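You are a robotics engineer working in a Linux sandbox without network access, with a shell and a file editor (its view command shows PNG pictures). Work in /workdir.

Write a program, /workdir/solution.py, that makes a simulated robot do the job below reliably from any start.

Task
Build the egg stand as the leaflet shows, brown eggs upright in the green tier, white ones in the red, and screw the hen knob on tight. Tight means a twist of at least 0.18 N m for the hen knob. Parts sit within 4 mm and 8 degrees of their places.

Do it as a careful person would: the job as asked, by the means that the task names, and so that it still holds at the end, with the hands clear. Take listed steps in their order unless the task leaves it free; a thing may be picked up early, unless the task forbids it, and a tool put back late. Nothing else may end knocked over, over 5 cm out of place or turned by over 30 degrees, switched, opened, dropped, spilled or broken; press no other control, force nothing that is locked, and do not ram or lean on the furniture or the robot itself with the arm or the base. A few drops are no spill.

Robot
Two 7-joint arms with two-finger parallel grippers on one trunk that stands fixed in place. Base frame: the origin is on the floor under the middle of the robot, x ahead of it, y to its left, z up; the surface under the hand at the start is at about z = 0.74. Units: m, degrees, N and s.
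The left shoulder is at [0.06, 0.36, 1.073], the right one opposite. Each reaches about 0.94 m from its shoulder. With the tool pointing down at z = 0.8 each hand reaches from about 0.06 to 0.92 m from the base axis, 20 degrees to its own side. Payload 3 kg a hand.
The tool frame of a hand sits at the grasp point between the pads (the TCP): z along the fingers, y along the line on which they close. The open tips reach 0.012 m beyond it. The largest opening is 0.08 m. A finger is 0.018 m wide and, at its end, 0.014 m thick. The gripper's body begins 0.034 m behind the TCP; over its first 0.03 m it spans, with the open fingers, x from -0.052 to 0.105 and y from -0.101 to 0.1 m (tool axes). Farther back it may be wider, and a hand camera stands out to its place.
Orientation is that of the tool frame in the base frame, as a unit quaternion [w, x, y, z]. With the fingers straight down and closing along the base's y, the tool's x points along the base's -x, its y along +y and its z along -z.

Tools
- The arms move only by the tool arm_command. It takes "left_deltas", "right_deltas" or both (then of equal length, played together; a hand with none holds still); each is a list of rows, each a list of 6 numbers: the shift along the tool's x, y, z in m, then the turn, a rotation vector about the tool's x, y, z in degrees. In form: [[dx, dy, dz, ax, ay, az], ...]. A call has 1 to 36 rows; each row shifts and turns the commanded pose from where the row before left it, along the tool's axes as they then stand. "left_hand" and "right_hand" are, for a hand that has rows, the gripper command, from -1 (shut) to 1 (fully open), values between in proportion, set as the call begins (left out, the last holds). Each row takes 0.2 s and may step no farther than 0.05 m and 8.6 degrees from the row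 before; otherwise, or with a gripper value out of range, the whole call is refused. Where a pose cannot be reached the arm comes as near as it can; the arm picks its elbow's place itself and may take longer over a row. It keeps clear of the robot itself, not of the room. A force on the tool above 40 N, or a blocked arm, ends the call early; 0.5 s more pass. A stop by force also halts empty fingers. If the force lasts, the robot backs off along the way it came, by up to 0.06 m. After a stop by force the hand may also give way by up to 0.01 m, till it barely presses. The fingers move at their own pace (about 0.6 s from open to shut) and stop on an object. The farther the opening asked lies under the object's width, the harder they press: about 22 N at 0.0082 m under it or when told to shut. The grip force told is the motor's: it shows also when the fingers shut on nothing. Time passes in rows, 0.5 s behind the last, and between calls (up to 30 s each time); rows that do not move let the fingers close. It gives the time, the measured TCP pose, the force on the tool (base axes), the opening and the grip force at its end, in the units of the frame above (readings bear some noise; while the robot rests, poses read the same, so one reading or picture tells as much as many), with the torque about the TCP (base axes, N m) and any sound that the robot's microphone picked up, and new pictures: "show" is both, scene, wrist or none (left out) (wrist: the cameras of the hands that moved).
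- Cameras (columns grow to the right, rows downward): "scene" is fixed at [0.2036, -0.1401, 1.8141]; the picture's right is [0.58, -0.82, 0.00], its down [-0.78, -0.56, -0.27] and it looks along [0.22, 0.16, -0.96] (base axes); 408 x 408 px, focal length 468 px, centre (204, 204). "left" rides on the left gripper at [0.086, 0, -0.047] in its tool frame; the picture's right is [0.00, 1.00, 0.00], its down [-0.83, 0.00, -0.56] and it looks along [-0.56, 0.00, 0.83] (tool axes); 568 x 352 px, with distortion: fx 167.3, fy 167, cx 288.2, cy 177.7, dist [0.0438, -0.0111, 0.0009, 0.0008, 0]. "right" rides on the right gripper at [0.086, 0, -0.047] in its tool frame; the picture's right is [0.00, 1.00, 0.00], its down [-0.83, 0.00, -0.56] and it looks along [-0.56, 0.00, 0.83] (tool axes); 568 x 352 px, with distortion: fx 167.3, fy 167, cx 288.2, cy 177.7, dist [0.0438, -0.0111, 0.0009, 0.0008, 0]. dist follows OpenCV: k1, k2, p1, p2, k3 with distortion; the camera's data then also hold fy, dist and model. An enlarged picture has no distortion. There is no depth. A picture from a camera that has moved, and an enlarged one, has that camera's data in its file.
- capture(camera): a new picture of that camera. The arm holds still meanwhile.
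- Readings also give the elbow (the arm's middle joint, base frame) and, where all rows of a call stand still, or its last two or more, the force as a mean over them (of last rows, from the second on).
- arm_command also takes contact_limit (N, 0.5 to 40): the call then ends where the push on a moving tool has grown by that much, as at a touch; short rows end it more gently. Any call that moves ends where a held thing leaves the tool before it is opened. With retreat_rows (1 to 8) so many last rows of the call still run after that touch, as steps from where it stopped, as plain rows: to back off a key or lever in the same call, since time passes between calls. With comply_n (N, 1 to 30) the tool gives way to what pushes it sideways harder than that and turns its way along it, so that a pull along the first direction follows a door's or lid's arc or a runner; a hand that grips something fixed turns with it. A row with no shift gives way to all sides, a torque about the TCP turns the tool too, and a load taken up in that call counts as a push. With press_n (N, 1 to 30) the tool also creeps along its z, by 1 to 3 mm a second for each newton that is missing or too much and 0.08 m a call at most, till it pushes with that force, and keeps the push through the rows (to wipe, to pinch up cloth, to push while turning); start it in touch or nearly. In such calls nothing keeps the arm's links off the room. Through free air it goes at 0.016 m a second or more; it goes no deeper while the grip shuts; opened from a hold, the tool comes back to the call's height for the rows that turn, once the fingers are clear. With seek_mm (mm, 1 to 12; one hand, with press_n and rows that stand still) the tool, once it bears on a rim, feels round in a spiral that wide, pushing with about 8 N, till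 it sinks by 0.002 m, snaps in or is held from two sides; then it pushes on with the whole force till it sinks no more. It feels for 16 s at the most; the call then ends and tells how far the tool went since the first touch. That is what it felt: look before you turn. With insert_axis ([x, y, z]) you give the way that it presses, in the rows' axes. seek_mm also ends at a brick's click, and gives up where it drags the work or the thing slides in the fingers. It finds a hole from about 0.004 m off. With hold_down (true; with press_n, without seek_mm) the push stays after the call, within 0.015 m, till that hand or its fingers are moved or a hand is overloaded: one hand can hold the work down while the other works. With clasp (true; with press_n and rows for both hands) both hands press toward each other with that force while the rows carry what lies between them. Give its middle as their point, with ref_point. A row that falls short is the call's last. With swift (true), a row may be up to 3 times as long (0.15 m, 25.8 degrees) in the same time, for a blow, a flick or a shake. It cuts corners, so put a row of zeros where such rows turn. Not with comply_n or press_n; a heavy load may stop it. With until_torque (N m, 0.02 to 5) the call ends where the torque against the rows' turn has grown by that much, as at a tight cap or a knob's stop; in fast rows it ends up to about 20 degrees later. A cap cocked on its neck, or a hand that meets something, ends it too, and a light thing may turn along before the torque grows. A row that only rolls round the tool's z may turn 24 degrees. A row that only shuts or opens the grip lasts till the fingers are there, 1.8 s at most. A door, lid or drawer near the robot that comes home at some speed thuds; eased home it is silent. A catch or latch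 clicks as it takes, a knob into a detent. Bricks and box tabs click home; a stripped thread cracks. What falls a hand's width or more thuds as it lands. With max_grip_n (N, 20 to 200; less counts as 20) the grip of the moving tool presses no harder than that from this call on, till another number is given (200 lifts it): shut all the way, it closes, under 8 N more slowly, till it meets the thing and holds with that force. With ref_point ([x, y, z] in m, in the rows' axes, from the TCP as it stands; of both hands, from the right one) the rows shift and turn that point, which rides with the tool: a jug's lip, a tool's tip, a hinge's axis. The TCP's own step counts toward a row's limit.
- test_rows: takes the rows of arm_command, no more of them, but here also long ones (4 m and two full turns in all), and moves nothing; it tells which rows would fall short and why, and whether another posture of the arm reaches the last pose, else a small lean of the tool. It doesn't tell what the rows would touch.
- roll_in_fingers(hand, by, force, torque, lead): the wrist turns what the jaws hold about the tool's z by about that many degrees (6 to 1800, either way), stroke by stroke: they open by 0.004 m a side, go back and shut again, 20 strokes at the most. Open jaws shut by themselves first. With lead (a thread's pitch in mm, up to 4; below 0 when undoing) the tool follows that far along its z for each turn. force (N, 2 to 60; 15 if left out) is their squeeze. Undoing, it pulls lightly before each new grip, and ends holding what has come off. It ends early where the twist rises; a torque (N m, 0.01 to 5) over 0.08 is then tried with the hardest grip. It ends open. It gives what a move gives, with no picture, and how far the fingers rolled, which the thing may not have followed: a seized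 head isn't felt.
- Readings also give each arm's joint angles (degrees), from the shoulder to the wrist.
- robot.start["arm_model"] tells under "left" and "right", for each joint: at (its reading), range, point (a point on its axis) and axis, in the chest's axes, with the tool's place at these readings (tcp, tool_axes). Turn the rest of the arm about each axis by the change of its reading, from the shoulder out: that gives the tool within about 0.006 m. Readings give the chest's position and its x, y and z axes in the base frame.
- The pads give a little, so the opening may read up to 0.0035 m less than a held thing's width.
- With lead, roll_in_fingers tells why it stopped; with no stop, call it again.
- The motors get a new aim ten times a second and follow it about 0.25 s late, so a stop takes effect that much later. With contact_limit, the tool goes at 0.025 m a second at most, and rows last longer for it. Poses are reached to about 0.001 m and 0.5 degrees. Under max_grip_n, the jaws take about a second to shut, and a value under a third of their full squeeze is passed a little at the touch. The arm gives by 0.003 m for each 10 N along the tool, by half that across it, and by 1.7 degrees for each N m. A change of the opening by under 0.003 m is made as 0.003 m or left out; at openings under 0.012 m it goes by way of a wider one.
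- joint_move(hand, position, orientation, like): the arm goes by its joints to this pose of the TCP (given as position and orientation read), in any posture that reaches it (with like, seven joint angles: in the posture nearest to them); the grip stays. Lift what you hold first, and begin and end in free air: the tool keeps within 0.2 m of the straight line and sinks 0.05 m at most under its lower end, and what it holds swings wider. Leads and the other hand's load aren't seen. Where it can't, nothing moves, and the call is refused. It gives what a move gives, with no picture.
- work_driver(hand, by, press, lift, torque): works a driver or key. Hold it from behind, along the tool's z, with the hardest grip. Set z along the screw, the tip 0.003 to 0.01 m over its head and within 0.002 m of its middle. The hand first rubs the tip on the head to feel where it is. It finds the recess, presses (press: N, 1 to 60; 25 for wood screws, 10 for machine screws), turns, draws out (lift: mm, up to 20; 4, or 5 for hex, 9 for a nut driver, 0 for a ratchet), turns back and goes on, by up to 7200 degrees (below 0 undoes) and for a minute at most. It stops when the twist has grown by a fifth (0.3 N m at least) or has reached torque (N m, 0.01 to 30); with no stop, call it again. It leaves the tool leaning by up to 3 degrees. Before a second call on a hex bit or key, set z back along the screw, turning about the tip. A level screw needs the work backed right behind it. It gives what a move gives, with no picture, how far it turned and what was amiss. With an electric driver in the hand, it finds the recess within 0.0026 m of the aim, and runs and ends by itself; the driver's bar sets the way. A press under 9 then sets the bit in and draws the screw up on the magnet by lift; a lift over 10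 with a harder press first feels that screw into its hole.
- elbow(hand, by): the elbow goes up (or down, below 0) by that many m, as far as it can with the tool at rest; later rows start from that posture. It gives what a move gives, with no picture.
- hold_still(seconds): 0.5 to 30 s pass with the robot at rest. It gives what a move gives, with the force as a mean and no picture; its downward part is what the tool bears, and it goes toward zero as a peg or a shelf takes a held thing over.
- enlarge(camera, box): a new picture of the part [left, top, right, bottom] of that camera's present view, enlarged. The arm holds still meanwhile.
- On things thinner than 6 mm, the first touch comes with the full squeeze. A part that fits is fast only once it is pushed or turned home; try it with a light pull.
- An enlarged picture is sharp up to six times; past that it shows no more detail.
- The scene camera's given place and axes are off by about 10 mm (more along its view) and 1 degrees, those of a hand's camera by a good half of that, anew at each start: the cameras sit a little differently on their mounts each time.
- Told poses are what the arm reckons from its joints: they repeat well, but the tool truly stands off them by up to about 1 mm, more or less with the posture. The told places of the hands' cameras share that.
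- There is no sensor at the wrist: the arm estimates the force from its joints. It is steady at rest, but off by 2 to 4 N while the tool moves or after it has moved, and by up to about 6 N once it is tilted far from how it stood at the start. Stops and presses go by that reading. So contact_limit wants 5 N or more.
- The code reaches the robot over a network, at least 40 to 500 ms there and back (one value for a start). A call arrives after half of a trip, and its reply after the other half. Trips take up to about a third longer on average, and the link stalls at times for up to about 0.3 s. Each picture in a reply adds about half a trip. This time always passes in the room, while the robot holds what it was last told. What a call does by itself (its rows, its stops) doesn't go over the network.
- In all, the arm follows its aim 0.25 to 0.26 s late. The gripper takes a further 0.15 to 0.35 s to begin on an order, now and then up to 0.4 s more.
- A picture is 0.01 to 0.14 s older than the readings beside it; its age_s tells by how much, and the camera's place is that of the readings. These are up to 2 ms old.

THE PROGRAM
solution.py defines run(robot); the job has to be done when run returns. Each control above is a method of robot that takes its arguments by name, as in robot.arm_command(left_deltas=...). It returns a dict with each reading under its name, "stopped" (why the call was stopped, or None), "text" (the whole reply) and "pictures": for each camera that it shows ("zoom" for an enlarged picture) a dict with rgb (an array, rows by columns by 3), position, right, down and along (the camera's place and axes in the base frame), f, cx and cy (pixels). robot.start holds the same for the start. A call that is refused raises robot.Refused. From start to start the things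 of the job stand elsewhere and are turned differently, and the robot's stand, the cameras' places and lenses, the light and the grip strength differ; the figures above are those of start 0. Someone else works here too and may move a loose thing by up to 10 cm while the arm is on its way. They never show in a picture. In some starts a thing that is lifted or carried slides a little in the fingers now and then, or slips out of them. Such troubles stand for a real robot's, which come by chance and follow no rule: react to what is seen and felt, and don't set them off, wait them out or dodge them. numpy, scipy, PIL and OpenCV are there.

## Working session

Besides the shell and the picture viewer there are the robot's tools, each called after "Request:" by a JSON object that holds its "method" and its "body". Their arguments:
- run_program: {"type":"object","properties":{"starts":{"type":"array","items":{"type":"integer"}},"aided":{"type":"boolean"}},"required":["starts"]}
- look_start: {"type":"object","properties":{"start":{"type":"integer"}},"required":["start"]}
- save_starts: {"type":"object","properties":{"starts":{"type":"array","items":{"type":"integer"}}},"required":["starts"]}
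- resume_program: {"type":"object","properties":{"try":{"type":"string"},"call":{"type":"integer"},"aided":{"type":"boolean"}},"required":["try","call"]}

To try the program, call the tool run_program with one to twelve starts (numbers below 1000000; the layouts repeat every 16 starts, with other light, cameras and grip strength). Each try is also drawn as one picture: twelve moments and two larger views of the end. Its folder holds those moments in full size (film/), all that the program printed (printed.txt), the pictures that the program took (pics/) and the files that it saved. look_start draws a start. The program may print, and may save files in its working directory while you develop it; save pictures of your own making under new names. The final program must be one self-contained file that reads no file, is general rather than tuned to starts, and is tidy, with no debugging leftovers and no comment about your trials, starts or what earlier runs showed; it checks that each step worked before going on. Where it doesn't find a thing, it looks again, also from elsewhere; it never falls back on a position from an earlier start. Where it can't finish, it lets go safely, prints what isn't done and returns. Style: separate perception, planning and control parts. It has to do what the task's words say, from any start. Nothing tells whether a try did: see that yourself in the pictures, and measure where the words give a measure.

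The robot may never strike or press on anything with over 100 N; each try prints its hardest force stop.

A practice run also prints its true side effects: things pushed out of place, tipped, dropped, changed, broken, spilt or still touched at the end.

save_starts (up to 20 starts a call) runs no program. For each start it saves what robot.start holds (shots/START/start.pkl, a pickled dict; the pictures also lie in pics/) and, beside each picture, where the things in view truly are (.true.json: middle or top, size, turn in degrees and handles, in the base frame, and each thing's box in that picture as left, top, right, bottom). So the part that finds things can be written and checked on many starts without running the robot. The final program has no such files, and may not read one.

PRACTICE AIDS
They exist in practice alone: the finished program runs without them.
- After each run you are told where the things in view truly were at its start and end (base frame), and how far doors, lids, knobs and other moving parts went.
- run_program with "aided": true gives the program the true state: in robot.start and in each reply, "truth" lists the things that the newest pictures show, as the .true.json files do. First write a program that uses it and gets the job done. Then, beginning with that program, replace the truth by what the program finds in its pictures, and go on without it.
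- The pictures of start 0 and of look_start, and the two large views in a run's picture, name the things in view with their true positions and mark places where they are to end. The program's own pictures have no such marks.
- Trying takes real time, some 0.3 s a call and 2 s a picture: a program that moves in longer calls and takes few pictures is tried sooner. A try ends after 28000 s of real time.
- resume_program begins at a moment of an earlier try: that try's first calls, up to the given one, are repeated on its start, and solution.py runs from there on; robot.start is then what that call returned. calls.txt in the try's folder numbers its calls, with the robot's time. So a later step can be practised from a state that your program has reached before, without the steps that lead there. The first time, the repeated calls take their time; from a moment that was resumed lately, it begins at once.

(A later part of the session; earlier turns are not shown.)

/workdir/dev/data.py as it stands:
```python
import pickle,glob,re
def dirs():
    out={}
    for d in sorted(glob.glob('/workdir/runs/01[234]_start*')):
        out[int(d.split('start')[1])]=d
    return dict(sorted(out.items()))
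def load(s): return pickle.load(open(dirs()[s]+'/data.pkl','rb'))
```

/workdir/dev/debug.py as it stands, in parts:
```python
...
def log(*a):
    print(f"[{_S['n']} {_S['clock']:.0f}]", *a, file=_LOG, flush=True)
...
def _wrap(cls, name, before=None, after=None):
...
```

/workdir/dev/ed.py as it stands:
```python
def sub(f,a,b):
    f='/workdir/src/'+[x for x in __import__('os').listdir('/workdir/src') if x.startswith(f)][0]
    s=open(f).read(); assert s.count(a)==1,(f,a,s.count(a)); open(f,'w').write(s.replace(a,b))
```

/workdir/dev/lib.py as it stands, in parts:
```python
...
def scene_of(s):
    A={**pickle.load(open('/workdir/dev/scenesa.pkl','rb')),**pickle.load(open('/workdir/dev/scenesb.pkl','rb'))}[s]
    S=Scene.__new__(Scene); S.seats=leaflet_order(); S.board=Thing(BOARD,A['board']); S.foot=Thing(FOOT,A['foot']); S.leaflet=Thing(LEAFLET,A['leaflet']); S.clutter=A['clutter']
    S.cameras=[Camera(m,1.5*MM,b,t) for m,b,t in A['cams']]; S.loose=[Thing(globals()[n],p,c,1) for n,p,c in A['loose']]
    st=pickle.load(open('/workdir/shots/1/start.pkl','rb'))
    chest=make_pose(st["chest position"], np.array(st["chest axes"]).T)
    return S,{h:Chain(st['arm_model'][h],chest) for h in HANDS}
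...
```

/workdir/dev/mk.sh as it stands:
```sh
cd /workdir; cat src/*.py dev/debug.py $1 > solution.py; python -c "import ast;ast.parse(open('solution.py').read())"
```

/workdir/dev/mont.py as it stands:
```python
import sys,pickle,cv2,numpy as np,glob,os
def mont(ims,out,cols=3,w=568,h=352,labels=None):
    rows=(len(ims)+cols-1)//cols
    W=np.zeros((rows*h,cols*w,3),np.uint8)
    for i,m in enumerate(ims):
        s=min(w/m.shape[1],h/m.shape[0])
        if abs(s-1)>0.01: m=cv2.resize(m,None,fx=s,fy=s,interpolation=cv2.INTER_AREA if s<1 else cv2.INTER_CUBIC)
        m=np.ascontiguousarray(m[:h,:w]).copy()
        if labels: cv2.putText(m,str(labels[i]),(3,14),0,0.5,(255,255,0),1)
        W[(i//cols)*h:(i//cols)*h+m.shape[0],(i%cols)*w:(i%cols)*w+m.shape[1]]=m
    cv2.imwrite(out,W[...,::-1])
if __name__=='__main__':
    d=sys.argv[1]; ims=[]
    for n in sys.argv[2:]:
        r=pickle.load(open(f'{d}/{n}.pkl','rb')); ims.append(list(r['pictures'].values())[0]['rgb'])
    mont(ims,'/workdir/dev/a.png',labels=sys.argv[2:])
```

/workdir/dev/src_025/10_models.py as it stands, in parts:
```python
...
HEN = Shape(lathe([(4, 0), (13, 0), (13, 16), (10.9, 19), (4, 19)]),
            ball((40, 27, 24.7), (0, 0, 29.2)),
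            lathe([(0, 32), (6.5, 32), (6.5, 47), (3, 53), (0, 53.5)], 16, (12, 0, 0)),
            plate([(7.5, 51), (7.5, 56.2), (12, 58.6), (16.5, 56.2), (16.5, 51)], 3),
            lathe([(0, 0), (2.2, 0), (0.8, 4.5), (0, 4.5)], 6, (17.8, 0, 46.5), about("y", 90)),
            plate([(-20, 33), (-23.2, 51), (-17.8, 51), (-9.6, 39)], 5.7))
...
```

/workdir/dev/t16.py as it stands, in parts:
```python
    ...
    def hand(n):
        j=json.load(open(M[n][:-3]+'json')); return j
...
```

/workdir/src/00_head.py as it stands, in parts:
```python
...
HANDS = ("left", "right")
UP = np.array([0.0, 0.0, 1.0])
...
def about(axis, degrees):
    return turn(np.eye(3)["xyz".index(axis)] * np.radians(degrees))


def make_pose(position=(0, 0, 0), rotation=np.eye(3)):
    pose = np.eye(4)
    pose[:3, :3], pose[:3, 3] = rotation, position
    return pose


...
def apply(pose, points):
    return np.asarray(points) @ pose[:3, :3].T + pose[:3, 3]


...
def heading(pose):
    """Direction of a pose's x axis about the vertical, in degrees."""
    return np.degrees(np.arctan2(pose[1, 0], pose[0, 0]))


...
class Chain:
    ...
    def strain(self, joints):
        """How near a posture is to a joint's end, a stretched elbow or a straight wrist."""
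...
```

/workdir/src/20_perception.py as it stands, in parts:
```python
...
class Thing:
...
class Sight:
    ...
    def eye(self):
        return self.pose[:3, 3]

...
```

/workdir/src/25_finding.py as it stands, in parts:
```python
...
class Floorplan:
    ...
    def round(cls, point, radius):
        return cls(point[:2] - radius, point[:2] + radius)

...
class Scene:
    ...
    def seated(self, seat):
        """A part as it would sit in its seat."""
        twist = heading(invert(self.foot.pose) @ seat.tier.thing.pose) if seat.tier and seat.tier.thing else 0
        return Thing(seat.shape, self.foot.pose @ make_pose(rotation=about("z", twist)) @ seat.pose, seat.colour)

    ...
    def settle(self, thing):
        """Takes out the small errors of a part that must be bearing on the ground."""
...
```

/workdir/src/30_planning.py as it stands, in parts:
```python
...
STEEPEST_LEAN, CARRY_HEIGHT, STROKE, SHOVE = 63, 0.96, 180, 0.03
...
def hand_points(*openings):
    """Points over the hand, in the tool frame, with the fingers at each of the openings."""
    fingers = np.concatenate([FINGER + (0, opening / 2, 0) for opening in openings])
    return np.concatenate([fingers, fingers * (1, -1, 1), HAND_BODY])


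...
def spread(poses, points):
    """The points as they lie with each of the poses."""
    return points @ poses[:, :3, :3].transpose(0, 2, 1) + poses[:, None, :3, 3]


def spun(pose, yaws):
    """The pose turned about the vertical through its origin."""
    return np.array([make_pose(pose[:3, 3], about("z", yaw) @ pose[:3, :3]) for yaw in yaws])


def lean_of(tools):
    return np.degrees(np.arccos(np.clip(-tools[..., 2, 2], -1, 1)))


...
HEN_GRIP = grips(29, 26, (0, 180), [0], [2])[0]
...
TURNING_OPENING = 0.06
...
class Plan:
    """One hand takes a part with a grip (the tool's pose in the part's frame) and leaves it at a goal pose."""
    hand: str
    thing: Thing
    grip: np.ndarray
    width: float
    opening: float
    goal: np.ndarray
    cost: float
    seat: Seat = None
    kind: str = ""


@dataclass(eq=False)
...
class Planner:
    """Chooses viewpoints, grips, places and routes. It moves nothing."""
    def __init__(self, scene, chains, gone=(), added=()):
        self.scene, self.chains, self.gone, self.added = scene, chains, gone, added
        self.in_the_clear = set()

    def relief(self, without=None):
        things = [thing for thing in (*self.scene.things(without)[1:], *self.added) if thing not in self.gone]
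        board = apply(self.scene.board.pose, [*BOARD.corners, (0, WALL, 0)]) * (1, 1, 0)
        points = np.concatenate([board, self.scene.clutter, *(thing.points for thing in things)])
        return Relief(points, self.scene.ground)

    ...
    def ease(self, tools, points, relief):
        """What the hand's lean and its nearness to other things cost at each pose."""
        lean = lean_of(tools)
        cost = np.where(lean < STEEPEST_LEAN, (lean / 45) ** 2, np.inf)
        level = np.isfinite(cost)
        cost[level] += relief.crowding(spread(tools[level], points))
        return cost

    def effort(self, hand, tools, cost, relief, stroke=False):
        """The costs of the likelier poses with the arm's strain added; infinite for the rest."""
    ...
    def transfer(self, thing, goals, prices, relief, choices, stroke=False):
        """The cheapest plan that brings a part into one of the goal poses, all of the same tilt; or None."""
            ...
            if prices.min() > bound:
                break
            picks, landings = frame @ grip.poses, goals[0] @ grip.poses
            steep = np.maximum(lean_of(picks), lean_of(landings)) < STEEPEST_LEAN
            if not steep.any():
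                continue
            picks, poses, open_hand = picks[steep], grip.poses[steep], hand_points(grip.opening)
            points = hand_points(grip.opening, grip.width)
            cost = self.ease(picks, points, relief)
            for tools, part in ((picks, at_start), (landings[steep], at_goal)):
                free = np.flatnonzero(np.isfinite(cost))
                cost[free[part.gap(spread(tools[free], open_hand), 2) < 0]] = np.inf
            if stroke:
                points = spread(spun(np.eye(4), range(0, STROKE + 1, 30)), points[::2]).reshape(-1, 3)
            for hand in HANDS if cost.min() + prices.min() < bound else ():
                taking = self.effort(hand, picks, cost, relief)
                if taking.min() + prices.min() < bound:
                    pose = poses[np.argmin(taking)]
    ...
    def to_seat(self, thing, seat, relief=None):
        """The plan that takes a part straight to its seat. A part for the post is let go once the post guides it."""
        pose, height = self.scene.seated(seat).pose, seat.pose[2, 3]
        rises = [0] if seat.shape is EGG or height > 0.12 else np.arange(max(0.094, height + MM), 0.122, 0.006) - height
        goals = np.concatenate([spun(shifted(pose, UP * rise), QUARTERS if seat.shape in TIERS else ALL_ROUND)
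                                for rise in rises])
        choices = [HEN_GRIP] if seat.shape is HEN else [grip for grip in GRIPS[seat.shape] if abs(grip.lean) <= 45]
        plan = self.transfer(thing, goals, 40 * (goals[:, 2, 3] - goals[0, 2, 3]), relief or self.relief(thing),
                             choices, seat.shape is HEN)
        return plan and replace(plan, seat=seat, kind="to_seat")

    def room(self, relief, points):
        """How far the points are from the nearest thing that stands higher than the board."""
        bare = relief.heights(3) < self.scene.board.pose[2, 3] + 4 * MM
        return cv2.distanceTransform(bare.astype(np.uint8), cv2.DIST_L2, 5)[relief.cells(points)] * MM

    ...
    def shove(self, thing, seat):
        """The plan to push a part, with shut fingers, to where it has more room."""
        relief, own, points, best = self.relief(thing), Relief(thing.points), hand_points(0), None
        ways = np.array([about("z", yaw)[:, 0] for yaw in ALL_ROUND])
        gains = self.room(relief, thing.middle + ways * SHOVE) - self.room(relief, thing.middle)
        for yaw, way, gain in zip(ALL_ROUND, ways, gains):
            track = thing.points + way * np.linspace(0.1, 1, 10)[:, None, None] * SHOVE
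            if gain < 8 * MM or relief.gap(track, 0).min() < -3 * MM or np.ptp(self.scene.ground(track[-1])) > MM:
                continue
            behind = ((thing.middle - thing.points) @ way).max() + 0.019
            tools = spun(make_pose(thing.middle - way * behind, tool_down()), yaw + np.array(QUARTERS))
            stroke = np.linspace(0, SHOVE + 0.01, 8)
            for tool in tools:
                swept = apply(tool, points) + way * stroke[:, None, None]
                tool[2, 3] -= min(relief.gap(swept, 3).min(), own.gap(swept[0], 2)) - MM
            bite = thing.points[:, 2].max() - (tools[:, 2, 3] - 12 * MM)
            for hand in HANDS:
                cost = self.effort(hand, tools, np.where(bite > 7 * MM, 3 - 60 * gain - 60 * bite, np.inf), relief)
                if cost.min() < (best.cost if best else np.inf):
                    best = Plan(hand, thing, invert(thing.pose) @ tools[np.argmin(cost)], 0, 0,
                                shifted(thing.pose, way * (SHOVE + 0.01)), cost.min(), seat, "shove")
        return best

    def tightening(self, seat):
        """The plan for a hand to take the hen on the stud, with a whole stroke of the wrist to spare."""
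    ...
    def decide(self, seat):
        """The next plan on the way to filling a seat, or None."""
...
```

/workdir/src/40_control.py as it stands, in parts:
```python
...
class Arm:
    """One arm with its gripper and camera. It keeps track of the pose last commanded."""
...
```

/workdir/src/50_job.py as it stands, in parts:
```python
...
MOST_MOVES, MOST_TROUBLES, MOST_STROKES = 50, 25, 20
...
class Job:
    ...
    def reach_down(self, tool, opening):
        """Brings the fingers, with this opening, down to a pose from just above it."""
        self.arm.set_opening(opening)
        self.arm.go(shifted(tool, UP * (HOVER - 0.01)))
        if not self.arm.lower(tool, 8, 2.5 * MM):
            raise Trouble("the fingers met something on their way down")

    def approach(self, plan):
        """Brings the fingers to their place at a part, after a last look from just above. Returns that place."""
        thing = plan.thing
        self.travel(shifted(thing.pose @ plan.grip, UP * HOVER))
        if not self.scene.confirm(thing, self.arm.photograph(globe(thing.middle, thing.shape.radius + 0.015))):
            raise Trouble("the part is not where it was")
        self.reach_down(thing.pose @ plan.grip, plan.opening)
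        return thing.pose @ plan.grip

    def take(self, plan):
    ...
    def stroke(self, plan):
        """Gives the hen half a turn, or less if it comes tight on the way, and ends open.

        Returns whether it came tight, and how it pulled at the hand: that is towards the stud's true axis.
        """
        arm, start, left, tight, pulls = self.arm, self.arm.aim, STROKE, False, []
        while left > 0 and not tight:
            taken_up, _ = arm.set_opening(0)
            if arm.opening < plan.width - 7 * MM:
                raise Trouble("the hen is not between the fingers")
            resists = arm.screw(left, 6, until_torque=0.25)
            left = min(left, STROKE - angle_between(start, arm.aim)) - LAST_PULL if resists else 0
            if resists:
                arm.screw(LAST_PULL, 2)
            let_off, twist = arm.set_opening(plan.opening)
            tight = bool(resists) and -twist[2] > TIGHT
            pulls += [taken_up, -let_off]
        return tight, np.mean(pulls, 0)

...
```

```bash
cd /workdir/dev && cat > t36.py <<'E'
from lib import *
for s,head,fy in ((20,112,138),(25,90,173)):
    S,ch=scene_of(s); P=Planner(S,ch); S.loose=[]
    for seat in S.seats: seat.thing=S.seated(seat)
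    seat=S.seats[-1]; print('layout',s%16,S.foot.pose[:3,3],heading(S.foot.pose))
    for h in range(0,180,10):
        seat.thing=Thing(HEN,make_pose(S.seated(seat).pose[:3,3]+UP*0.008,about('z',h)),'white')
        pose=seat.thing.pose; relief=P.relief(seat.thing); tools=pose@HEN_GRIP.poses
        points = spread(spun(np.eye(4), range(0, STROKE + 1, 30)), hand_points(TURNING_OPENING)[::2]).reshape(-1, 3)
        e=P.ease(tools,points,relief)
        print(h,'ease',e,*[(hand[0],P.effort(hand,tools,e,relief,True),P.strain(hand,tools,relief)[1],np.degrees(P.strain(hand,tools,relief)[0][:,6]).round()) for hand in HANDS])
E
OMP_NUM_THREADS=1 python t36.py | sed 's/array//g'
```

```text
layout 4 [0.48 0.14 0.75] -43.1833054551969
0 ease [0. 0.] ('l', ([0.13,  inf]), ([0.13, 0.19]), ([  27., -153.])) ('r', ([ inf, 0.15]), ([0.17, 0.15]), ([  50., -130.]))
10 ease [0. 0.] ('l', ([0.14,  inf]), ([0.14, 0.17]), ([  37., -143.])) ('r', ([ inf, 0.17]), ([0.15, 0.17]), ([  40., -140.]))
20 ease [0. 0.] ('l', ([0.16,  inf]), ([0.16, 0.15]), ([  47., -133.])) ('r', ([ inf, 0.18]), ([0.13, 0.18]), ([  30., -150.]))
30 ease [0. 0.] ('l', ([0.18,  inf]), ([0.18, 0.14]), ([  57., -123.])) ('r', ([inf, 0.2]), ([0.11, 0.2 ]), ([  20., -160.]))
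40 ease [0. 0.] ('l', ([0.2, inf]), ([0.2 , 0.12]), ([  67., -113.])) ('r', ([ inf, 0.22]), ([0.1 , 0.22]), ([  10., -170.]))
50 ease [0. 0.] ('l', ([0.21,  inf]), ([0.21, 0.1 ]), ([  77., -103.])) ('r', ([ inf, 0.24]), ([0.08, 0.24]), ([   0., -180.]))
60 ease [0. 0.] ('l', ([0.23,  inf]), ([0.23, 0.08]), ([ 87., -93.])) ('r', ([ inf, 0.61]), ([0.06, 0.61]), ([ -10., -190.]))
70 ease [0. 0.] ('l', ([0.43,  inf]), ([0.43, 0.07]), ([ 97., -83.])) ('r', ([inf, inf]), ([0.04,  inf]), ([ -20., -200.]))
80 ease [0. 0.] ('l', ([inf, inf]), ([ inf, 0.05]), ([107., -73.])) ('r', ([inf, inf]), ([0.03,  inf]), ([ -30., -210.]))
90 ease [0. 0.] ('l', ([inf, inf]), ([ inf, 0.03]), ([117., -63.])) ('r', ([inf, inf]), ([0.01,  inf]), ([ -40., -220.]))
100 ease [0. 0.] ('l', ([inf, inf]), ([ inf, 0.01]), ([127., -53.])) ('r', ([inf, inf]), ([0.01,  inf]), ([-50., 130.]))
110 ease [0. 0.] ('l', ([inf, inf]), ([inf,  0.]), ([-223.,  -43.])) ('r', ([inf, inf]), ([0.03,  inf]), ([-60., 120.]))
120 ease [0. 0.] ('l', ([inf, inf]), ([ inf, 0.02]), ([-213.,  -33.])) ('r', ([inf, inf]), ([0.04,  inf]), ([-70., 110.]))
130 ease [0. 0.] ('l', ([inf, inf]), ([ inf, 0.04]), ([-203.,  -23.])) ('r', ([0.31,  inf]), ([0.06, 0.62]), ([-80., 100.]))
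140 ease [0. 0.] ('l', ([ inf, 0.41]), ([0.8 , 0.06]), ([-193.,  -13.])) ('r', ([0.08,  inf]), ([0.08, 0.24]), ([-90.,  90.]))
150 ease [0. 0.] ('l', ([ inf, 0.07]), ([0.24, 0.07]), ([-183.,   -3.])) ('r', ([0.1, inf]), ([0.1 , 0.22]), ([-100.,   80.]))
160 ease [0. 0.] ('l', ([ inf, 0.09]), ([0.22, 0.09]), ([-173.,    7.])) ('r', ([0.11,  inf]), ([0.11, 0.2 ]), ([-110.,   70.]))
170 ease [0. 0.] ('l', ([ inf, 0.11]), ([0.21, 0.11]), ([-163.,   17.])) ('r', ([0.13,  inf]), ([0.13, 0.18]), ([-120.,   60.]))
layout 9 [0.46 0.1  0.75] -7.499015856414929
0 ease [0. 0.] ('l', ([0.14,  inf]), ([0.14, 0.18]), ([  33., -147.])) ('r', ([ inf, 0.15]), ([0.16, 0.15]), ([  49., -131.]))
10 ease [0. 0.] ('l', ([0.15,  inf]), ([0.15, 0.16]), ([  43., -137.])) ('r', ([ inf, 0.17]), ([0.15, 0.17]), ([  39., -141.]))
20 ease [0. 0.] ('l', ([0.17,  inf]), ([0.17, 0.14]), ([  53., -127.])) ('r', ([ inf, 0.19]), ([0.13, 0.19]), ([  29., -151.]))
30 ease [0. 0.] ('l', ([0.19,  inf]), ([0.19, 0.13]), ([  63., -117.])) ('r', ([inf, 0.2]), ([0.11, 0.2 ]), ([  19., -161.]))
40 ease [0. 0.] ('l', ([0.21,  inf]), ([0.21, 0.11]), ([  73., -107.])) ('r', ([ inf, 0.22]), ([0.09, 0.22]), ([   9., -171.]))
50 ease [0. 0.] ('l', ([0.22,  inf]), ([0.22, 0.09]), ([ 83., -97.])) ('r', ([ inf, 0.24]), ([0.08, 0.24]), ([  -1., -181.]))
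60 ease [0. 0.] ('l', ([0.24,  inf]), ([0.24, 0.07]), ([ 93., -87.])) ('r', ([inf, 0.7]), ([0.06, 0.7 ]), ([ -11., -191.]))
70 ease [0. 0.] ('l', ([0.79,  inf]), ([0.79, 0.06]), ([103., -77.])) ('r', ([inf, inf]), ([0.04,  inf]), ([ -21., -201.]))
80 ease [0. 0.] ('l', ([inf, inf]), ([ inf, 0.04]), ([113., -67.])) ('r', ([inf, inf]), ([0.02,  inf]), ([ -31., -211.]))
90 ease [0. 0.] ('l', ([inf, inf]), ([ inf, 0.02]), ([123., -57.])) ('r', ([inf, inf]), ([0.01,  inf]), ([ -41., -221.]))
100 ease [0. 0.] ('l', ([inf, inf]), ([inf,  0.]), ([133., -47.])) ('r', ([inf, inf]), ([0.01,  inf]), ([-51., 129.]))
110 ease [0. 0.] ('l', ([inf, inf]), ([ inf, 0.01]), ([-217.,  -37.])) ('r', ([inf, inf]), ([0.03,  inf]), ([-61., 119.]))
120 ease [0. 0.] ('l', ([inf, inf]), ([ inf, 0.03]), ([-207.,  -27.])) ('r', ([inf, inf]), ([0.05,  inf]), ([-71., 109.]))
130 ease [0. 0.] ('l', ([inf, inf]), ([ inf, 0.05]), ([-197.,  -17.])) ('r', ([0.25,  inf]), ([0.06, 0.53]), ([-81.,  99.]))
140 ease [0. 0.] ('l', ([ inf, 0.19]), ([0.43, 0.07]), ([-187.,   -7.])) ('r', ([0.08,  inf]), ([0.08, 0.23]), ([-91.,  89.]))
150 ease [0. 0.] ('l', ([ inf, 0.08]), ([0.23, 0.08]), ([-177.,    3.])) ('r', ([0.1, inf]), ([0.1 , 0.22]), ([-101.,   79.]))
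160 ease [0. 0.] ('l', ([inf, 0.1]), ([0.21, 0.1 ]), ([-167.,   13.])) ('r', ([0.12,  inf]), ([0.12, 0.2 ]), ([-111.,   69.]))
170 ease [0. 0.] ('l', ([ inf, 0.12]), ([0.2 , 0.12]), ([-157.,   23.])) ('r', ([0.13,  inf]), ([0.13, 0.18]), ([-121.,   59.]))
```

```bash
cd /workdir && cp solution.py dev/solution_026.py && cat > solution.py <<'E'
def run(robot):
    print(robot.start["text"][:900])
E
grep -n "" runs/026_start116/calls.txt | sed -n '552,570p' | cut -d: -f2
```

```text
552 1121.4 s joint_move
553 1121.5 s enlarge
554 1124.4 s arm_command
555 1125.2 s arm_command
556 1129.2 s arm_command
557 1130.7 s arm_command
558 1132.1 s arm_command
559 1137.5 s arm_command
560 1137.6 s enlarge
561 1138.6 s arm_command
562 1140.7 s arm_command
563 1142.8 s arm_command
564 1144.8 s arm_command
565 1146.0 s arm_command
566 1147.3 s arm_command
567 1148.8 s arm_command
568 1150.1 s joint_move
569 1150.9 s arm_command
570 1150.9 s enlarge
```

Request:
{"method": "resume_program", "body": {"try": "026_start121", "call": 478}}

```text
start 121: the program ran to its end; ended at 902 s after 0 calls; force stops 0; side effects: tree hen is still touched; picture: runs/027_start121/film.png
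truly, at the start (base frame, m): egg stand foot middle [0.464, 0.099, 0.827], turned 173.0 degrees; short collar middle [0.34, 0.168, 0.758], turned 176.0 degrees; large egg tier middle [0.54, 0.4, 0.761], turned -45.0 degrees; breakfast egg middle [0.365, -0.04, 0.781], turned -90.0 degrees; breakfast egg middle [0.35, -0.203, 0.777], turned 66.0 degrees; breakfast egg middle [0.505, -0.115, 0.781], turned -90.0 degrees; breakfast egg middle [0.66, -0.125, 0.768], turned 34.0 degrees; long collar middle [0.582, 0.159, 0.769], turned -119.0 degrees; small egg tier middle [0.385, 0.4, 0.761], turned -90.0 degrees; breakfast egg middle [0.34, 0.112, 0.777], turned -163.0 degrees; breakfast egg middle [0.435, -0.078, 0.781], turned -90.0 degrees; breakfast egg middle [0.586, 0.036, 0.777], turned 24.0 degrees; breakfast egg middle [0.575, -0.153, 0.781], turned -90.0 degrees; short collar middle [0.475, 0.233, 0.758], turned -8.0 degrees; hen knob middle [0.36, 0.038, 0.762], turned -23.0 degrees; egg stand leaflet middle [0.798, 0.171, 0.873], turned -92.0 degrees
truly, at the end (base frame, m): egg stand foot middle [0.464, 0.099, 0.827], turned 173.0 degrees; short collar middle [0.464, 0.098, 0.882], turned -101.0 degrees; large egg tier middle [0.464, 0.099, 0.797], turned -98.0 degrees; breakfast egg middle [0.528, 0.09, 0.809], turned -54.0 degrees; breakfast egg middle [0.455, 0.036, 0.809], turned 104.0 degrees; breakfast egg middle [0.401, 0.108, 0.809], turned -45.0 degrees; breakfast egg middle [0.473, 0.163, 0.808], turned 82.0 degrees; long collar middle [0.464, 0.099, 0.829], turned -66.0 degrees; small egg tier middle [0.464, 0.099, 0.861], turned 173.0 degrees; breakfast egg middle [0.431, 0.141, 0.873], turned -124.0 degrees; breakfast egg middle [0.422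, 0.065, 0.873], turned -119.0 degrees; breakfast egg middle [0.507, 0.132, 0.873], turned -73.0 degrees; breakfast egg middle [0.498, 0.056, 0.873], turned -71.0 degrees; short collar middle [0.464, 0.099, 0.776], turned -15.0 degrees; hen knob middle [0.464, 0.098, 0.928], turned 90.0 degrees; egg stand parts board middle [0.47, 0.16, 0.751], turned -90.0 degrees
clock: 901.5
left_position: [0.2795, 0.5302, 1.1998]
left_orientation: [0.001, 0.708, 0.706, 0.001]
left_wrist_force: [0.6, 0.7, -1.4]
left_ft_torque: [-0.2, 0.13, 0.09]
left_gripper_width: 0.0798
left_grip_force: 0.0
left_joint angles: [-34.0, -51.7, -2.5, 143.1, -1.8, 88.4, -125.7]
left_elbow: [-0.1048, 0.253, 1.3329]
right_position: [0.4641, 0.0982, 0.9291]
right_orientation: [0.004, 0.709, -0.705, 0.003]
right_wrist_force: [-1.5, -1.1, 0.6]
right_ft_torque: [0.14, 0.05, -0.04]
right_gripper_width: 0.0249
right_grip_force: 18.9
right_joint angles: [54.8, 20.7, -6.5, 112.6, 2.8, 47.2, -43.5]
right_elbow: [0.176, -0.2111, 1.34]
right joints allow a turn about the tool's z of: [190.0, -200.0]
chest position: [-0.0002, 0.0001, 1.0731]
chest axes: [[1.0, 0.0, 0.0001], [0.0, 1.0, -0.0001], [-0.0001, 0.0001, 1.0]]
stopped in row 6 (right hand): the torque grew by the amount asked; the comman
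```

```bash
cd /workdir && cp dev/solution_026.py solution.py && md5sum solution.py && grep -n "stroke\|STROKE" src/*.py
```

```text
84fd901d9bd6cc52e6ec366a8701a1e9  solution.py
src/30_planning.py:27:STEEPEST_LEAN, CARRY_HEIGHT, STROKE, SHOVE = 63, 0.96, 180, 0.03
src/30_planning.py:302:    def effort(self, hand, tools, cost, relief, stroke=False):
src/30_planning.py:308:            joints[:, 6] += np.radians(STROKE) * chain.roll_sense
src/30_planning.py:309:            total[chosen] = cost[chosen] + strain + (chain.strain(joints) if stroke else 0)
src/30_planning.py:312:    def transfer(self, thing, goals, prices, relief, choices, stroke=False):
src/30_planning.py:330:            if stroke:
src/30_planning.py:331:                points = spread(spun(np.eye(4), range(0, STROKE + 1, 30)), points[::2]).reshape(-1, 3)
src/30_planning.py:337:                    leaving = self.effort(hand, places, prices + self.ease(places, points, relief), relief, stroke)
src/30_planning.py:431:            stroke = np.linspace(0, SHOVE + 0.01, 8)
src/30_planning.py:433:                swept = apply(tool, points) + way * stroke[:, None, None]
src/30_planning.py:444:        """The plan for a hand to take the hen on the stud, with a whole stroke of the wrist to spare."""
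src/30_planning.py:448:        points = spread(spun(np.eye(4), range(0, STROKE + 1, 30)), hand_points(TURNING_OPENING)[::2]).reshape(-1, 3)
src/50_job.py:15:MOST_MOVES, MOST_TROUBLES, MOST_STROKES = 50, 25, 20
src/50_job.py:260:        arm.screw(STROKE, 10, until_torque=0.25)
src/50_job.py:264:        """Turns the hen down stroke by stroke till the twist is high enough."""
src/50_job.py:276:        for _ in range(MOST_STROKES):
src/50_job.py:277:            self.tight, pull = self.stroke(plan)
src/50_job.py:280:            start = at_height(shifted(start, GIVE * pull), max(lowest, start[2, 3] - THREAD_PITCH * STROKE / 360))
src/50_job.py:281:            arm.go(start @ make_pose(rotation=about("z", STROKE / 2)), start, step_degrees=20)
src/50_job.py:286:    def stroke(self, plan):
src/50_job.py:291:        arm, start, left, tight, pulls = self.arm, self.arm.aim, STROKE, False, []
src/50_job.py:297:            left = min(left, STROKE - angle_between(start, arm.aim)) - LAST_PULL if resists else 0
```

```bash
cd /workdir/dev && python - <<'E'
from ed import sub
sub('30','''    seat: Seat = None
    kind: str = ""
''','''    seat: Seat = None
    kind: str = ""
    stroke: int = 0  # Degrees that the wrist can roll on at the goal.
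''')
sub('30','''    def effort(self, hand, tools, cost, relief, stroke=False):
        """The costs of the likelier poses with the arm's strain added; infinite for the rest."""''',
'''    def effort(self, hand, tools, cost, relief, stroke=0):
        """The costs of the likelier poses with the arm's strain added, also after a stroke; infinite for the rest."""''')
sub('30','joints[:, 6] += np.radians(STROKE) * chain.roll_sense','joints[:, 6] += np.radians(stroke) * chain.roll_sense')
sub('30','def transfer(self, thing, goals, prices, relief, choices, stroke=False):','def transfer(self, thing, goals, prices, relief, choices, stroke=0):')
sub('30','''                points = spread(spun(np.eye(4), range(0, STROKE + 1, 30)), points[::2]).reshape(-1, 3)
''','''                points = rolled(points, stroke)
''')
sub('30','''def lean_of(tools):''','''def rolled(points, degrees):
    """The room that points in the tool frame take up while the wrist rolls."""
    return spread(spun(np.eye(4), range(0, degrees + 1, 30)), points[::2]).reshape(-1, 3)


def lean_of(tools):''')
sub('30','choices, seat.shape is HEN)','choices, STROKE if seat.shape is HEN else 0)')
sub('30','''        """The plan for a hand to take the hen on the stud, with a whole stroke of the wrist to spare."""''',
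'''        """The plan for a hand to turn the hen on the stud: by whole strokes, or first by half of one to make room."""''')
sub('30','''        points = spread(spun(np.eye(4), range(0, STROKE + 1, 30)), hand_points(TURNING_OPENING)[::2]).reshape(-1, 3)
        costs = [self.effort(hand, tools, self.ease(tools, points, relief), relief, True) for hand in HANDS]
        hand, side = np.unravel_index(np.argmin(costs), (2, 2))
        plan = Plan(HANDS[hand], hen, HEN_GRIP.poses[side], HEN_GRIP.width, TURNING_OPENING, pose, np.min(costs))
        return plan if np.isfinite(plan.cost) else None
''','''        for stroke in (STROKE, STROKE // 2):
            ease = self.ease(tools, rolled(hand_points(TURNING_OPENING), stroke), relief)
            costs = np.array([self.effort(hand, tools, ease, relief, stroke) for hand in HANDS])
            hand, side = np.unravel_index(np.argmin(costs), costs.shape)
            if np.isfinite(costs.min()):
                return Plan(HANDS[hand], hen, HEN_GRIP.poses[side], HEN_GRIP.width, TURNING_OPENING, pose,
                            costs.min(), seat, "tightening", stroke)
        return None
''')
sub('30','''            stroke = np.linspace(0, SHOVE + 0.01, 8)
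            for tool in tools:
                swept = apply(tool, points) + way * stroke[:, None, None]
''','''            for tool in tools:
                swept = apply(tool, points) + way * np.linspace(0, SHOVE + 0.01, 8)[:, None, None]
''')
sub('50','''        for _ in range(MOST_STROKES):
            self.tight, pull = self.stroke(plan)
            if self.tight:
                break
''','''        for _ in range(MOST_STROKES):
            self.tight, pull = self.stroke(plan)
            if self.tight or plan.stroke < STROKE:
                break
''')
sub('50','"""Gives the hen half a turn, or less if it comes tight on the way, and ends open.','"""Turns the hen by one stroke, or less if it comes tight on the way, and ends open.')
sub('50','self.arm, self.arm.aim, STROKE, False, []','self.arm, self.arm.aim, plan.stroke, False, []')
sub('50','left = min(left, STROKE - angle_between','left = min(left, plan.stroke - angle_between')
# a grip that was tried costs more the next time
sub('30','''        self.in_the_clear = set()
''','''        self.in_the_clear, self.tried = set(), []
''')
sub('30','''    def effort(self, hand''','''    def repeats(self, tools):
        """How often the fingers have been at about each of the poses before. A second try should differ."""
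        return sum((np.linalg.norm(tools[:, :3, 3] - tool[:3, 3], axis=1) < 0.012)
                   & (np.abs(tools[:, :3, 1] @ tool[:3, 1]) > 0.9) & (tools[:, :3, 2] @ tool[:3, 2] > 0.9)
                   for tool in self.tried)

    def effort(self, hand''')
sub('30','''            cost = self.ease(picks, points, relief)
            for tools, part''','''            cost = self.ease(picks, points, relief) + 0.7 * self.repeats(picks)
            for tools, part''')
sub('50','''        self.reach_down(thing.pose @ plan.grip, plan.opening)
        return thing.pose @ plan.grip
''','''        tool = thing.pose @ plan.grip
        self.planner.tried.append(tool)
        self.reach_down(tool, plan.opening)
        return tool
''')
E
cat > t37.py <<'E'
from lib import *
for s in [0,*range(17,32)]:
    S,ch=scene_of(s); P=Planner(S,ch); S.loose=[]
    for seat in S.seats: seat.thing=S.seated(seat)
    seat=S.seats[-1]; out=''
    for h in range(0,180,6):
        seat.thing=Thing(HEN,make_pose(S.seated(seat).pose[:3,3]+UP*0.008,about('z',h)),'white')
        p=P.tightening(seat); out+='-' if not p else p.hand[0].upper() if p.stroke==180 else p.hand[0]
    print(s%16,out)
S,ch=scene_of(0); P=Planner(S,ch)
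for t in S.loose: S.settle(t)
for k in (0,2,1):
    seat=S.seats[k]; o=[]
    for n in range(7):
        p=P.decide(seat); tool=p.thing.pose@p.grip; P.tried.append(tool); o.append(f'{p.kind[:2]} {p.hand[0]} c{p.cost:.1f} y{heading(tool):.0f} L{lean_of(tool):.0f}')
    print(seat.name,o)
E
OMP_NUM_THREADS=1 python t37.py; cd ..; grep -nE '.{121,}' src/*.py
```

```text
0 LLLLLLLLLLLLLLrrrlllRRRRRRLLLL
1 LLLLLLLLLLLLLLLrrllRRRRRRRLLLL
2 LLLLLLLLLLLLLLLrrrlllRRRRRRLLL
3 LLLLLLLLLLLLLLLLlllllllllLLLLL
4 LLLLLLLLLLLLLLrrrllllRRRRLLLLL
5 LLLLLLLLLLLLLrrrlllRRRRRLLLLLL
6 LLLLLLLLLLLLLLLLlllllllllLLLLL
7 LLLLLLLLLLLLLLLlllllRRRRRLLLLL
8 LLLLLLLLLLLLLLLLLlllllllllLLLL
9 LLLLLLLLLLLLLrrrrllllRRRLLLLLL
10 LLLLLLLLLLLLLLLrrlllRRRRRRLLLL
11 LLLLLLLLLLLLLLLLLlllllllllLLLL
12 LLLLLLLLLLLLLLLLLlllllllllLLLL
13 LLLLLLLLLLLLLLLLllllllllllLLLL
14 LLLLLLLLLLLLLLrrrlllRRRRRLLLLL
15 LLLLLLLLLLLLLLLLLlllllllllLLLL
lower short collar ['to r c1.4 y-75 L0', 'to r c1.5 y-45 L0', 'to r c1.5 y-105 L0', 'to r c1.5 y-135 L0', 'to r c1.8 y-15 L0', 'to r c1.8 y15 L0', 'to r c2.1 y-75 L0']
brown egg ['to r c0.4 y-75 L0', 'to r c0.4 y-105 L0', 'to r c0.4 y-45 L0', 'to r c0.5 y-135 L0', 'to r c0.5 y-15 L0', 'to r c0.5 y-165 L0', 'to r c1.1 y-75 L0']
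green tier ['to l c1.5 y135 L0', 'to l c1.7 y-135 L10', 'to l c2.2 y135 L0', 'to l c2.4 y-135 L10', 'to l c2.9 y135 L0', 'to l c3.1 y-135 L10', 'to l c3.6 y135 L0']
```

```bash
cd /workdir && cat > dev/inject.py <<'E'

_screw = Arm.screw
def _short(self, degrees, step_degrees, **k):
    return _screw(self, 60 if step_degrees == 10 else degrees, step_degrees, **k)
Arm.screw = _short
_wrap(Planner, "tightening", None, lambda s, r, seat: log("tightening", r and (r.hand, r.stroke, round(heading(r.goal)))))
E
bash dev/mk.sh dev/inject.py
```

```text
(no output)
```

Request:
{"method": "run_program", "body": {"starts": [116,121,124,125,126,127], "aided": true}}

```text
start 116: the program ran to its end; ended at 1323 s after 656 calls; force stops 0; side effects: none; picture: runs/028_start116/film.png
truly, at the start (base frame, m): egg stand foot middle [0.482, 0.145, 0.827], turned 138.0 degrees; short collar middle [0.301, 0.298, 0.754], turned -74.0 degrees; large egg tier middle [0.54, 0.4, 0.761], turned -45.0 degrees; breakfast egg middle [0.365, -0.04, 0.781], turned -90.0 degrees; breakfast egg middle [0.435, -0.153, 0.781], turned -90.0 degrees; breakfast egg middle [0.343, 0.047, 0.777], turned 10.0 degrees; breakfast egg middle [0.692, -0.059, 0.76], turned -103.0 degrees; long collar middle [0.664, -0.004, 0.754], turned -84.0 degrees; small egg tier middle [0.385, 0.4, 0.761], turned -90.0 degrees; breakfast egg middle [0.365, -0.115, 0.781], turned -90.0 degrees; breakfast egg middle [0.435, -0.078, 0.781], turned -90.0 degrees; breakfast egg middle [0.616, 0.059, 0.777], turned 4.0 degrees; breakfast egg middle [0.65, -0.159, 0.768], turned 91.0 degrees; short collar middle [0.329, 0.22, 0.758], turned 85.0 degrees; hen knob middle [0.442, -0.023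, 0.762], turned -110.0 degrees; teal t-shirt middle [0.659, -0.389, 0.775], its own corners (two of the hem, then the upper outer ends) [[0.683, -0.449, 0.741], [0.636, -0.399, 0.741], [0.669, -0.283, 0.741], [0.698, -0.365, 0.741]], the middle of its top edge [0.68, -0.373, 0.817], 17% lying open
truly, at the end (base frame, m): egg stand foot middle [0.482, 0.145, 0.827], turned 137.0 degrees; short collar middle [0.482, 0.145, 0.776], turned 47.0 degrees; large egg tier middle [0.483, 0.145, 0.797], turned -44.0 degrees; breakfast egg middle [0.437, 0.19, 0.809], turned -16.0 degrees; breakfast egg middle [0.438, 0.099, 0.809], turned -39.0 degrees; breakfast egg middle [0.529, 0.101, 0.809], turned -106.0 degrees; breakfast egg middle [0.527, 0.191, 0.809], turned -126.0 degrees; long collar middle [0.483, 0.145, 0.829], turned -75.0 degrees; small egg tier middle [0.483, 0.145, 0.861], turned -134.0 degrees; breakfast egg middle [0.429, 0.144, 0.872], turned -30.0 degrees; breakfast egg middle [0.483, 0.091, 0.872], turned -89.0 degrees; breakfast egg middle [0.537, 0.146, 0.872], turned 1.0 degrees; breakfast egg middle [0.482, 0.199, 0.872], turned 151.0 degrees; short collar middle [0.482, 0.145, 0.882], turned -140.0 degrees; hen knob middle [0.483, 0.145, 0.92], turned 135.0 degrees
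The egg stand is built and the hen knob is tight.
calls 656 clock 1323 real 1717 cpu 156

start 121: the program ran to its end; ended at 1160 s after 607 calls; force stops 0; side effects: none; picture: runs/028_start121/film.png
truly, at the start (base frame, m): egg stand foot middle [0.464, 0.099, 0.827], turned 173.0 degrees; short collar middle [0.34, 0.168, 0.758], turned 176.0 degrees; large egg tier middle [0.54, 0.4, 0.761], turned -45.0 degrees; breakfast egg middle [0.365, -0.04, 0.781], turned -90.0 degrees; breakfast egg middle [0.35, -0.203, 0.777], turned 66.0 degrees; breakfast egg middle [0.505, -0.115, 0.781], turned -90.0 degrees; breakfast egg middle [0.66, -0.125, 0.768], turned 34.0 degrees; long collar middle [0.582, 0.159, 0.769], turned -119.0 degrees; small egg tier middle [0.385, 0.4, 0.761], turned -90.0 degrees; breakfast egg middle [0.34, 0.112, 0.777], turned -163.0 degrees; breakfast egg middle [0.435, -0.078, 0.781], turned -90.0 degrees; breakfast egg middle [0.586, 0.036, 0.777], turned 24.0 degrees; breakfast egg middle [0.575, -0.153, 0.781], turned -90.0 degrees; short collar middle [0.475, 0.233, 0.758], turned -8.0 degrees; hen knob middle [0.36, 0.038, 0.762], turned -23.0 degrees; egg stand leaflet middle [0.798, 0.171, 0.873], turned -92.0 degrees
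truly, at the end (base frame, m): egg stand foot middle [0.464, 0.099, 0.827], turned 173.0 degrees; short collar middle [0.465, 0.099, 0.776], turned 169.0 degrees; large egg tier middle [0.465, 0.099, 0.797], turned -97.0 degrees; breakfast egg middle [0.528, 0.092, 0.809], turned -57.0 degrees; breakfast egg middle [0.457, 0.036, 0.809], turned 107.0 degrees; breakfast egg middle [0.401, 0.107, 0.809], turned -44.0 degrees; breakfast egg middle [0.472, 0.163, 0.808], turned 83.0 degrees; long collar middle [0.465, 0.1, 0.829], turned 159.0 degrees; small egg tier middle [0.465, 0.099, 0.861], turned 172.0 degrees; breakfast egg middle [0.432, 0.142, 0.873], turned -124.0 degrees; breakfast egg middle [0.421, 0.067, 0.873], turned -119.0 degrees; breakfast egg middle [0.508, 0.132, 0.872], turned -25.0 degrees; breakfast egg middle [0.497, 0.056, 0.873], turned -69.0 degrees; short collar middle [0.465, 0.099, 0.882], turned -43.0 degrees; hen knob middle [0.465, 0.099, 0.92], turned 129.0 degrees
Trying again: the fingers did not shut on the part.
The egg stand is built and the hen knob is tight.
calls 607 clock 1160 real 1390 cpu 114

start 124: the program ran to its end; ended at 1705 s after 737 calls; force stops 0; side effects: none; picture: runs/028_start124/film.png
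truly, at the start (base frame, m): egg stand foot middle [0.56, 0.29, 0.827], turned -90.0 degrees; short collar middle [0.354, 0.396, 0.756], turned 77.0 degrees; large egg tier middle [0.59, 0.55, 0.761], turned -45.0 degrees; breakfast egg middle [0.669, 0.266, 0.777], turned 40.0 degrees; breakfast egg middle [0.392, -0.048, 0.777], turned -81.0 degrees; breakfast egg middle [0.555, 0.035, 0.781], turned -90.0 degrees; breakfast egg middle [0.625, 0.073, 0.781], turned -90.0 degrees; long collar middle [0.58, 0.41, 0.769], turned -90.0 degrees; small egg tier middle [0.435, 0.55, 0.761], turned -90.0 degrees; breakfast egg middle [0.415, 0.035, 0.781], turned -90.0 degrees; breakfast egg middle [0.485, 0.073, 0.781], turned -90.0 degrees; breakfast egg middle [0.451, 0.188, 0.777], turned 32.0 degrees; breakfast egg middle [0.717, 0.001, 0.768], turned 97.0 degrees; short collar middle [0.398, 0.457, 0.758], turned 11.0 degrees; hen knob middle [0.667, 0.2, 0.762], turned -169.0 degrees; egg stand parts board middle [0.52, 0.31, 0.751], turned -90.0 degrees
truly, at the end (base frame, m): egg stand foot middle [0.56, 0.29, 0.827], turned -90.0 degrees; short collar middle [0.56, 0.291, 0.882], turned -11.0 degrees; large egg tier middle [0.561, 0.291, 0.797], turned -89.0 degrees; breakfast egg middle [0.559, 0.354, 0.809], turned 40.0 degrees; breakfast egg middle [0.562, 0.227, 0.808], turned 91.0 degrees; breakfast egg middle [0.496, 0.289, 0.809], turned -155.0 degrees; breakfast egg middle [0.624, 0.292, 0.809], turned -27.0 degrees; long collar middle [0.561, 0.29, 0.829], turned 166.0 degrees; small egg tier middle [0.56, 0.29, 0.861], turned -179.0 degrees; breakfast egg middle [0.522, 0.328, 0.872], turned -43.0 degrees; breakfast egg middle [0.523, 0.252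, 0.873], turned -79.0 degrees; breakfast egg middle [0.598, 0.329, 0.872], turned -104.0 degrees; breakfast egg middle [0.599, 0.253, 0.873], turned 108.0 degrees; short collar middle [0.561, 0.29, 0.776], turned -123.0 degrees; hen knob middle [0.561, 0.29, 0.92], turned 172.0 degrees
Trying again: the left hand was stopped: stopped in row 4 (left hand): the held thing left the tool; the commanded pose is now the measured one.
The egg stand is built and the hen knob is tight.
calls 737 clock 1705 real 2054 cpu 211

start 125: the program ran to its end; ended at 1330 s after 674 calls; force stops 0; side effects: none; picture: runs/028_start125/film.png
truly, at the start (base frame, m): egg stand foot middle [0.66, 0.24, 0.827], turned -90.0 degrees; short collar middle [0.488, 0.359, 0.758], turned 6.0 degrees; large egg tier middle [0.69, 0.5, 0.761], turned -45.0 degrees; breakfast egg middle [0.515, 0.06, 0.781], turned -90.0 degrees; breakfast egg middle [0.585, -0.052, 0.781], turned -90.0 degrees; breakfast egg middle [0.655, -0.015, 0.781], turned -90.0 degrees; breakfast egg middle [0.725, 0.023, 0.781], turned -90.0 degrees; long collar middle [0.759, 0.34, 0.769], turned -17.0 degrees; small egg tier middle [0.535, 0.5, 0.761], turned -90.0 degrees; breakfast egg middle [0.478, 0.143, 0.777], turned -5.0 degrees; breakfast egg middle [0.585, 0.023, 0.781], turned -90.0 degrees; breakfast egg middle [0.58, 0.124, 0.777], turned -126.0 degrees; breakfast egg middle [0.801, 0.006, 0.768], turned -82.0 degrees; short collar middle [0.493, 0.203, 0.758], turned -84.0 degrees; hen knob middle [0.79, 0.141, 0.758], turned -17.0 degrees; egg stand parts board middle [0.62, 0.26, 0.751], turned -90.0 degrees
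truly, at the end (base frame, m): egg stand foot middle [0.66, 0.24, 0.827], turned -90.0 degrees; short collar middle [0.66, 0.241, 0.882], turned -40.0 degrees; large egg tier middle [0.66, 0.241, 0.797], turned -91.0 degrees; breakfast egg middle [0.596, 0.241, 0.809], turned -166.0 degrees; breakfast egg middle [0.659, 0.176, 0.809], turned -68.0 degrees; breakfast egg middle [0.661, 0.305, 0.808], turned -1.0 degrees; breakfast egg middle [0.724, 0.24, 0.809], turned -106.0 degrees; long collar middle [0.66, 0.241, 0.829], turned 43.0 degrees; small egg tier middle [0.66, 0.24, 0.861], turned 179.0 degrees; breakfast egg middle [0.621, 0.203, 0.873], turned -38.0 degrees; breakfast egg middle [0.622, 0.279, 0.873], turned -128.0 degrees; breakfast egg middle [0.699, 0.278, 0.873], turned 107.0 degrees; breakfast egg middle [0.697, 0.201, 0.872], turned 44.0 degrees; short collar middle [0.66, 0.24, 0.776], turned -25.0 degrees; hen knob middle [0.66, 0.24, 0.92], turned 156.0 degrees
The egg stand is built and the hen knob is tight.
calls 674 clock 1330 real 1675 cpu 146

start 126: the program ran to its end; ended at 1194 s after 515 calls; force stops 0; side effects: none; picture: runs/028_start126/film.png
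truly, at the start (base frame, m): egg stand foot middle [0.56, 0.09, 0.827], turned -90.0 degrees; short collar middle [0.353, 0.084, 0.755], turned 125.0 degrees; large egg tier middle [0.608, 0.392, 0.761], turned -89.0 degrees; breakfast egg middle [0.666, -0.004, 0.777], turned 134.0 degrees; breakfast egg middle [0.485, -0.203, 0.781], turned -90.0 degrees; breakfast egg middle [0.555, -0.165, 0.781], turned -90.0 degrees; breakfast egg middle [0.625, -0.128, 0.781], turned -90.0 degrees; long collar middle [0.588, 0.226, 0.769], turned -70.0 degrees; small egg tier middle [0.435, 0.35, 0.761], turned -90.0 degrees; breakfast egg middle [0.4, -0.247, 0.777], turned -14.0 degrees; breakfast egg middle [0.485, -0.128, 0.781], turned -90.0 degrees; breakfast egg middle [0.428, -0.004, 0.777], turned -178.0 degrees; breakfast egg middle [0.708, -0.204, 0.768], turned -57.0 degrees; short collar middle [0.37, 0.223, 0.758], turned 76.0 degrees; hen knob middle [0.521, -0.011, 0.762], turned 10.0 degrees; egg stand parts board middle [0.52, 0.11, 0.751], turned -90.0 degrees
truly, at the end (base frame, m): egg stand foot middle [0.561, 0.089, 0.827], turned -91.0 degrees; short collar middle [0.56, 0.089, 0.776], turned -51.0 degrees; large egg tier middle [0.561, 0.089, 0.797], turned 177.0 degrees; breakfast egg middle [0.625, 0.086, 0.808], turned 177.0 degrees; breakfast egg middle [0.557, 0.025, 0.808], turned -63.0 degrees; breakfast egg middle [0.564, 0.153, 0.809], turned 12.0 degrees; breakfast egg middle [0.497, 0.093, 0.808], turned -33.0 degrees; long collar middle [0.56, 0.09, 0.829], turned 166.0 degrees; small egg tier middle [0.561, 0.089, 0.861], turned -91.0 degrees; breakfast egg middle [0.599, 0.05, 0.873], turned 30.0 degrees; breakfast egg middle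 [0.522, 0.052, 0.872], turned -107.0 degrees; breakfast egg middle [0.6, 0.127, 0.872], turned -166.0 degrees; breakfast egg middle [0.523, 0.128, 0.872], turned 14.0 degrees; short collar middle [0.561, 0.089, 0.882], turned 60.0 degrees; hen knob middle [0.56, 0.089, 0.92], turned -58.0 degrees
The egg stand is built and the hen knob is tight.
calls 515 clock 1194 real 1513 cpu 164

start 127: the program ran to its end; ended at 1346 s after 677 calls; force stops 0; side effects: none; picture: runs/028_start127/film.png
truly, at the start (base frame, m): egg stand foot middle [0.542, 0.295, 0.827], turned -89.0 degrees; short collar middle [0.362, 0.418, 0.758], turned 26.0 degrees; large egg tier middle [0.568, 0.555, 0.761], turned -44.0 degrees; breakfast egg middle [0.407, 0.239, 0.777], turned 53.0 degrees; breakfast egg middle [0.472, 0.001, 0.781], turned -89.0 degrees; breakfast egg middle [0.541, 0.04, 0.781], turned -89.0 degrees; breakfast egg middle [0.61, 0.079, 0.781], turned -89.0 degrees; long collar middle [0.639, 0.343, 0.769], turned 18.0 degrees; small egg tier middle [0.413, 0.553, 0.761], turned -89.0 degrees; breakfast egg middle [0.352, -0.035, 0.777], turned 169.0 degrees; breakfast egg middle [0.47, 0.076, 0.781], turned -89.0 degrees; breakfast egg middle [0.497, 0.185, 0.777], turned 39.0 degrees; breakfast egg middle [0.722, 0.02, 0.768], turned -75.0 degrees; short collar middle [0.44, 0.37, 0.758], turned -52.0 degrees; hen knob middle [0.607, 0.163, 0.762], turned 171.0 degrees; egg stand parts board middle [0.502, 0.314, 0.751], turned -89.0 degrees
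truly, at the end (base frame, m): egg stand foot middle [0.542, 0.295, 0.827], turned -89.0 degrees; short collar middle [0.541, 0.295, 0.882], turned -47.0 degrees; large egg tier middle [0.542, 0.295, 0.797], turned -90.0 degrees; breakfast egg middle [0.543, 0.231, 0.809], turned -111.0 degrees; breakfast egg middle [0.542, 0.359, 0.808], turned -149.0 degrees; breakfast egg middle [0.478, 0.295, 0.809], turned -24.0 degrees; breakfast egg middle [0.606, 0.296, 0.809], turned -19.0 degrees; long collar middle [0.542, 0.295, 0.829], turned -86.0 degrees; small egg tier middle [0.541, 0.295, 0.861], turned -180.0 degrees; breakfast egg middle [0.58, 0.258, 0.873], turned -144.0 degrees; breakfast egg middle [0.579, 0.334, 0.873], turned -98.0 degrees; breakfast egg middle [0.504, 0.257, 0.873], turned 82.0 degrees; breakfast egg middle [0.503, 0.333, 0.872], turned -135.0 degrees; short collar middle [0.541, 0.295, 0.776], turned -110.0 degrees; hen knob middle [0.542, 0.295, 0.92], turned 169.0 degrees
Trying again: the part is not where it was.
The egg stand is built and the hen knob is tight.
calls 677 clock 1346 real 1664 cpu 160
```

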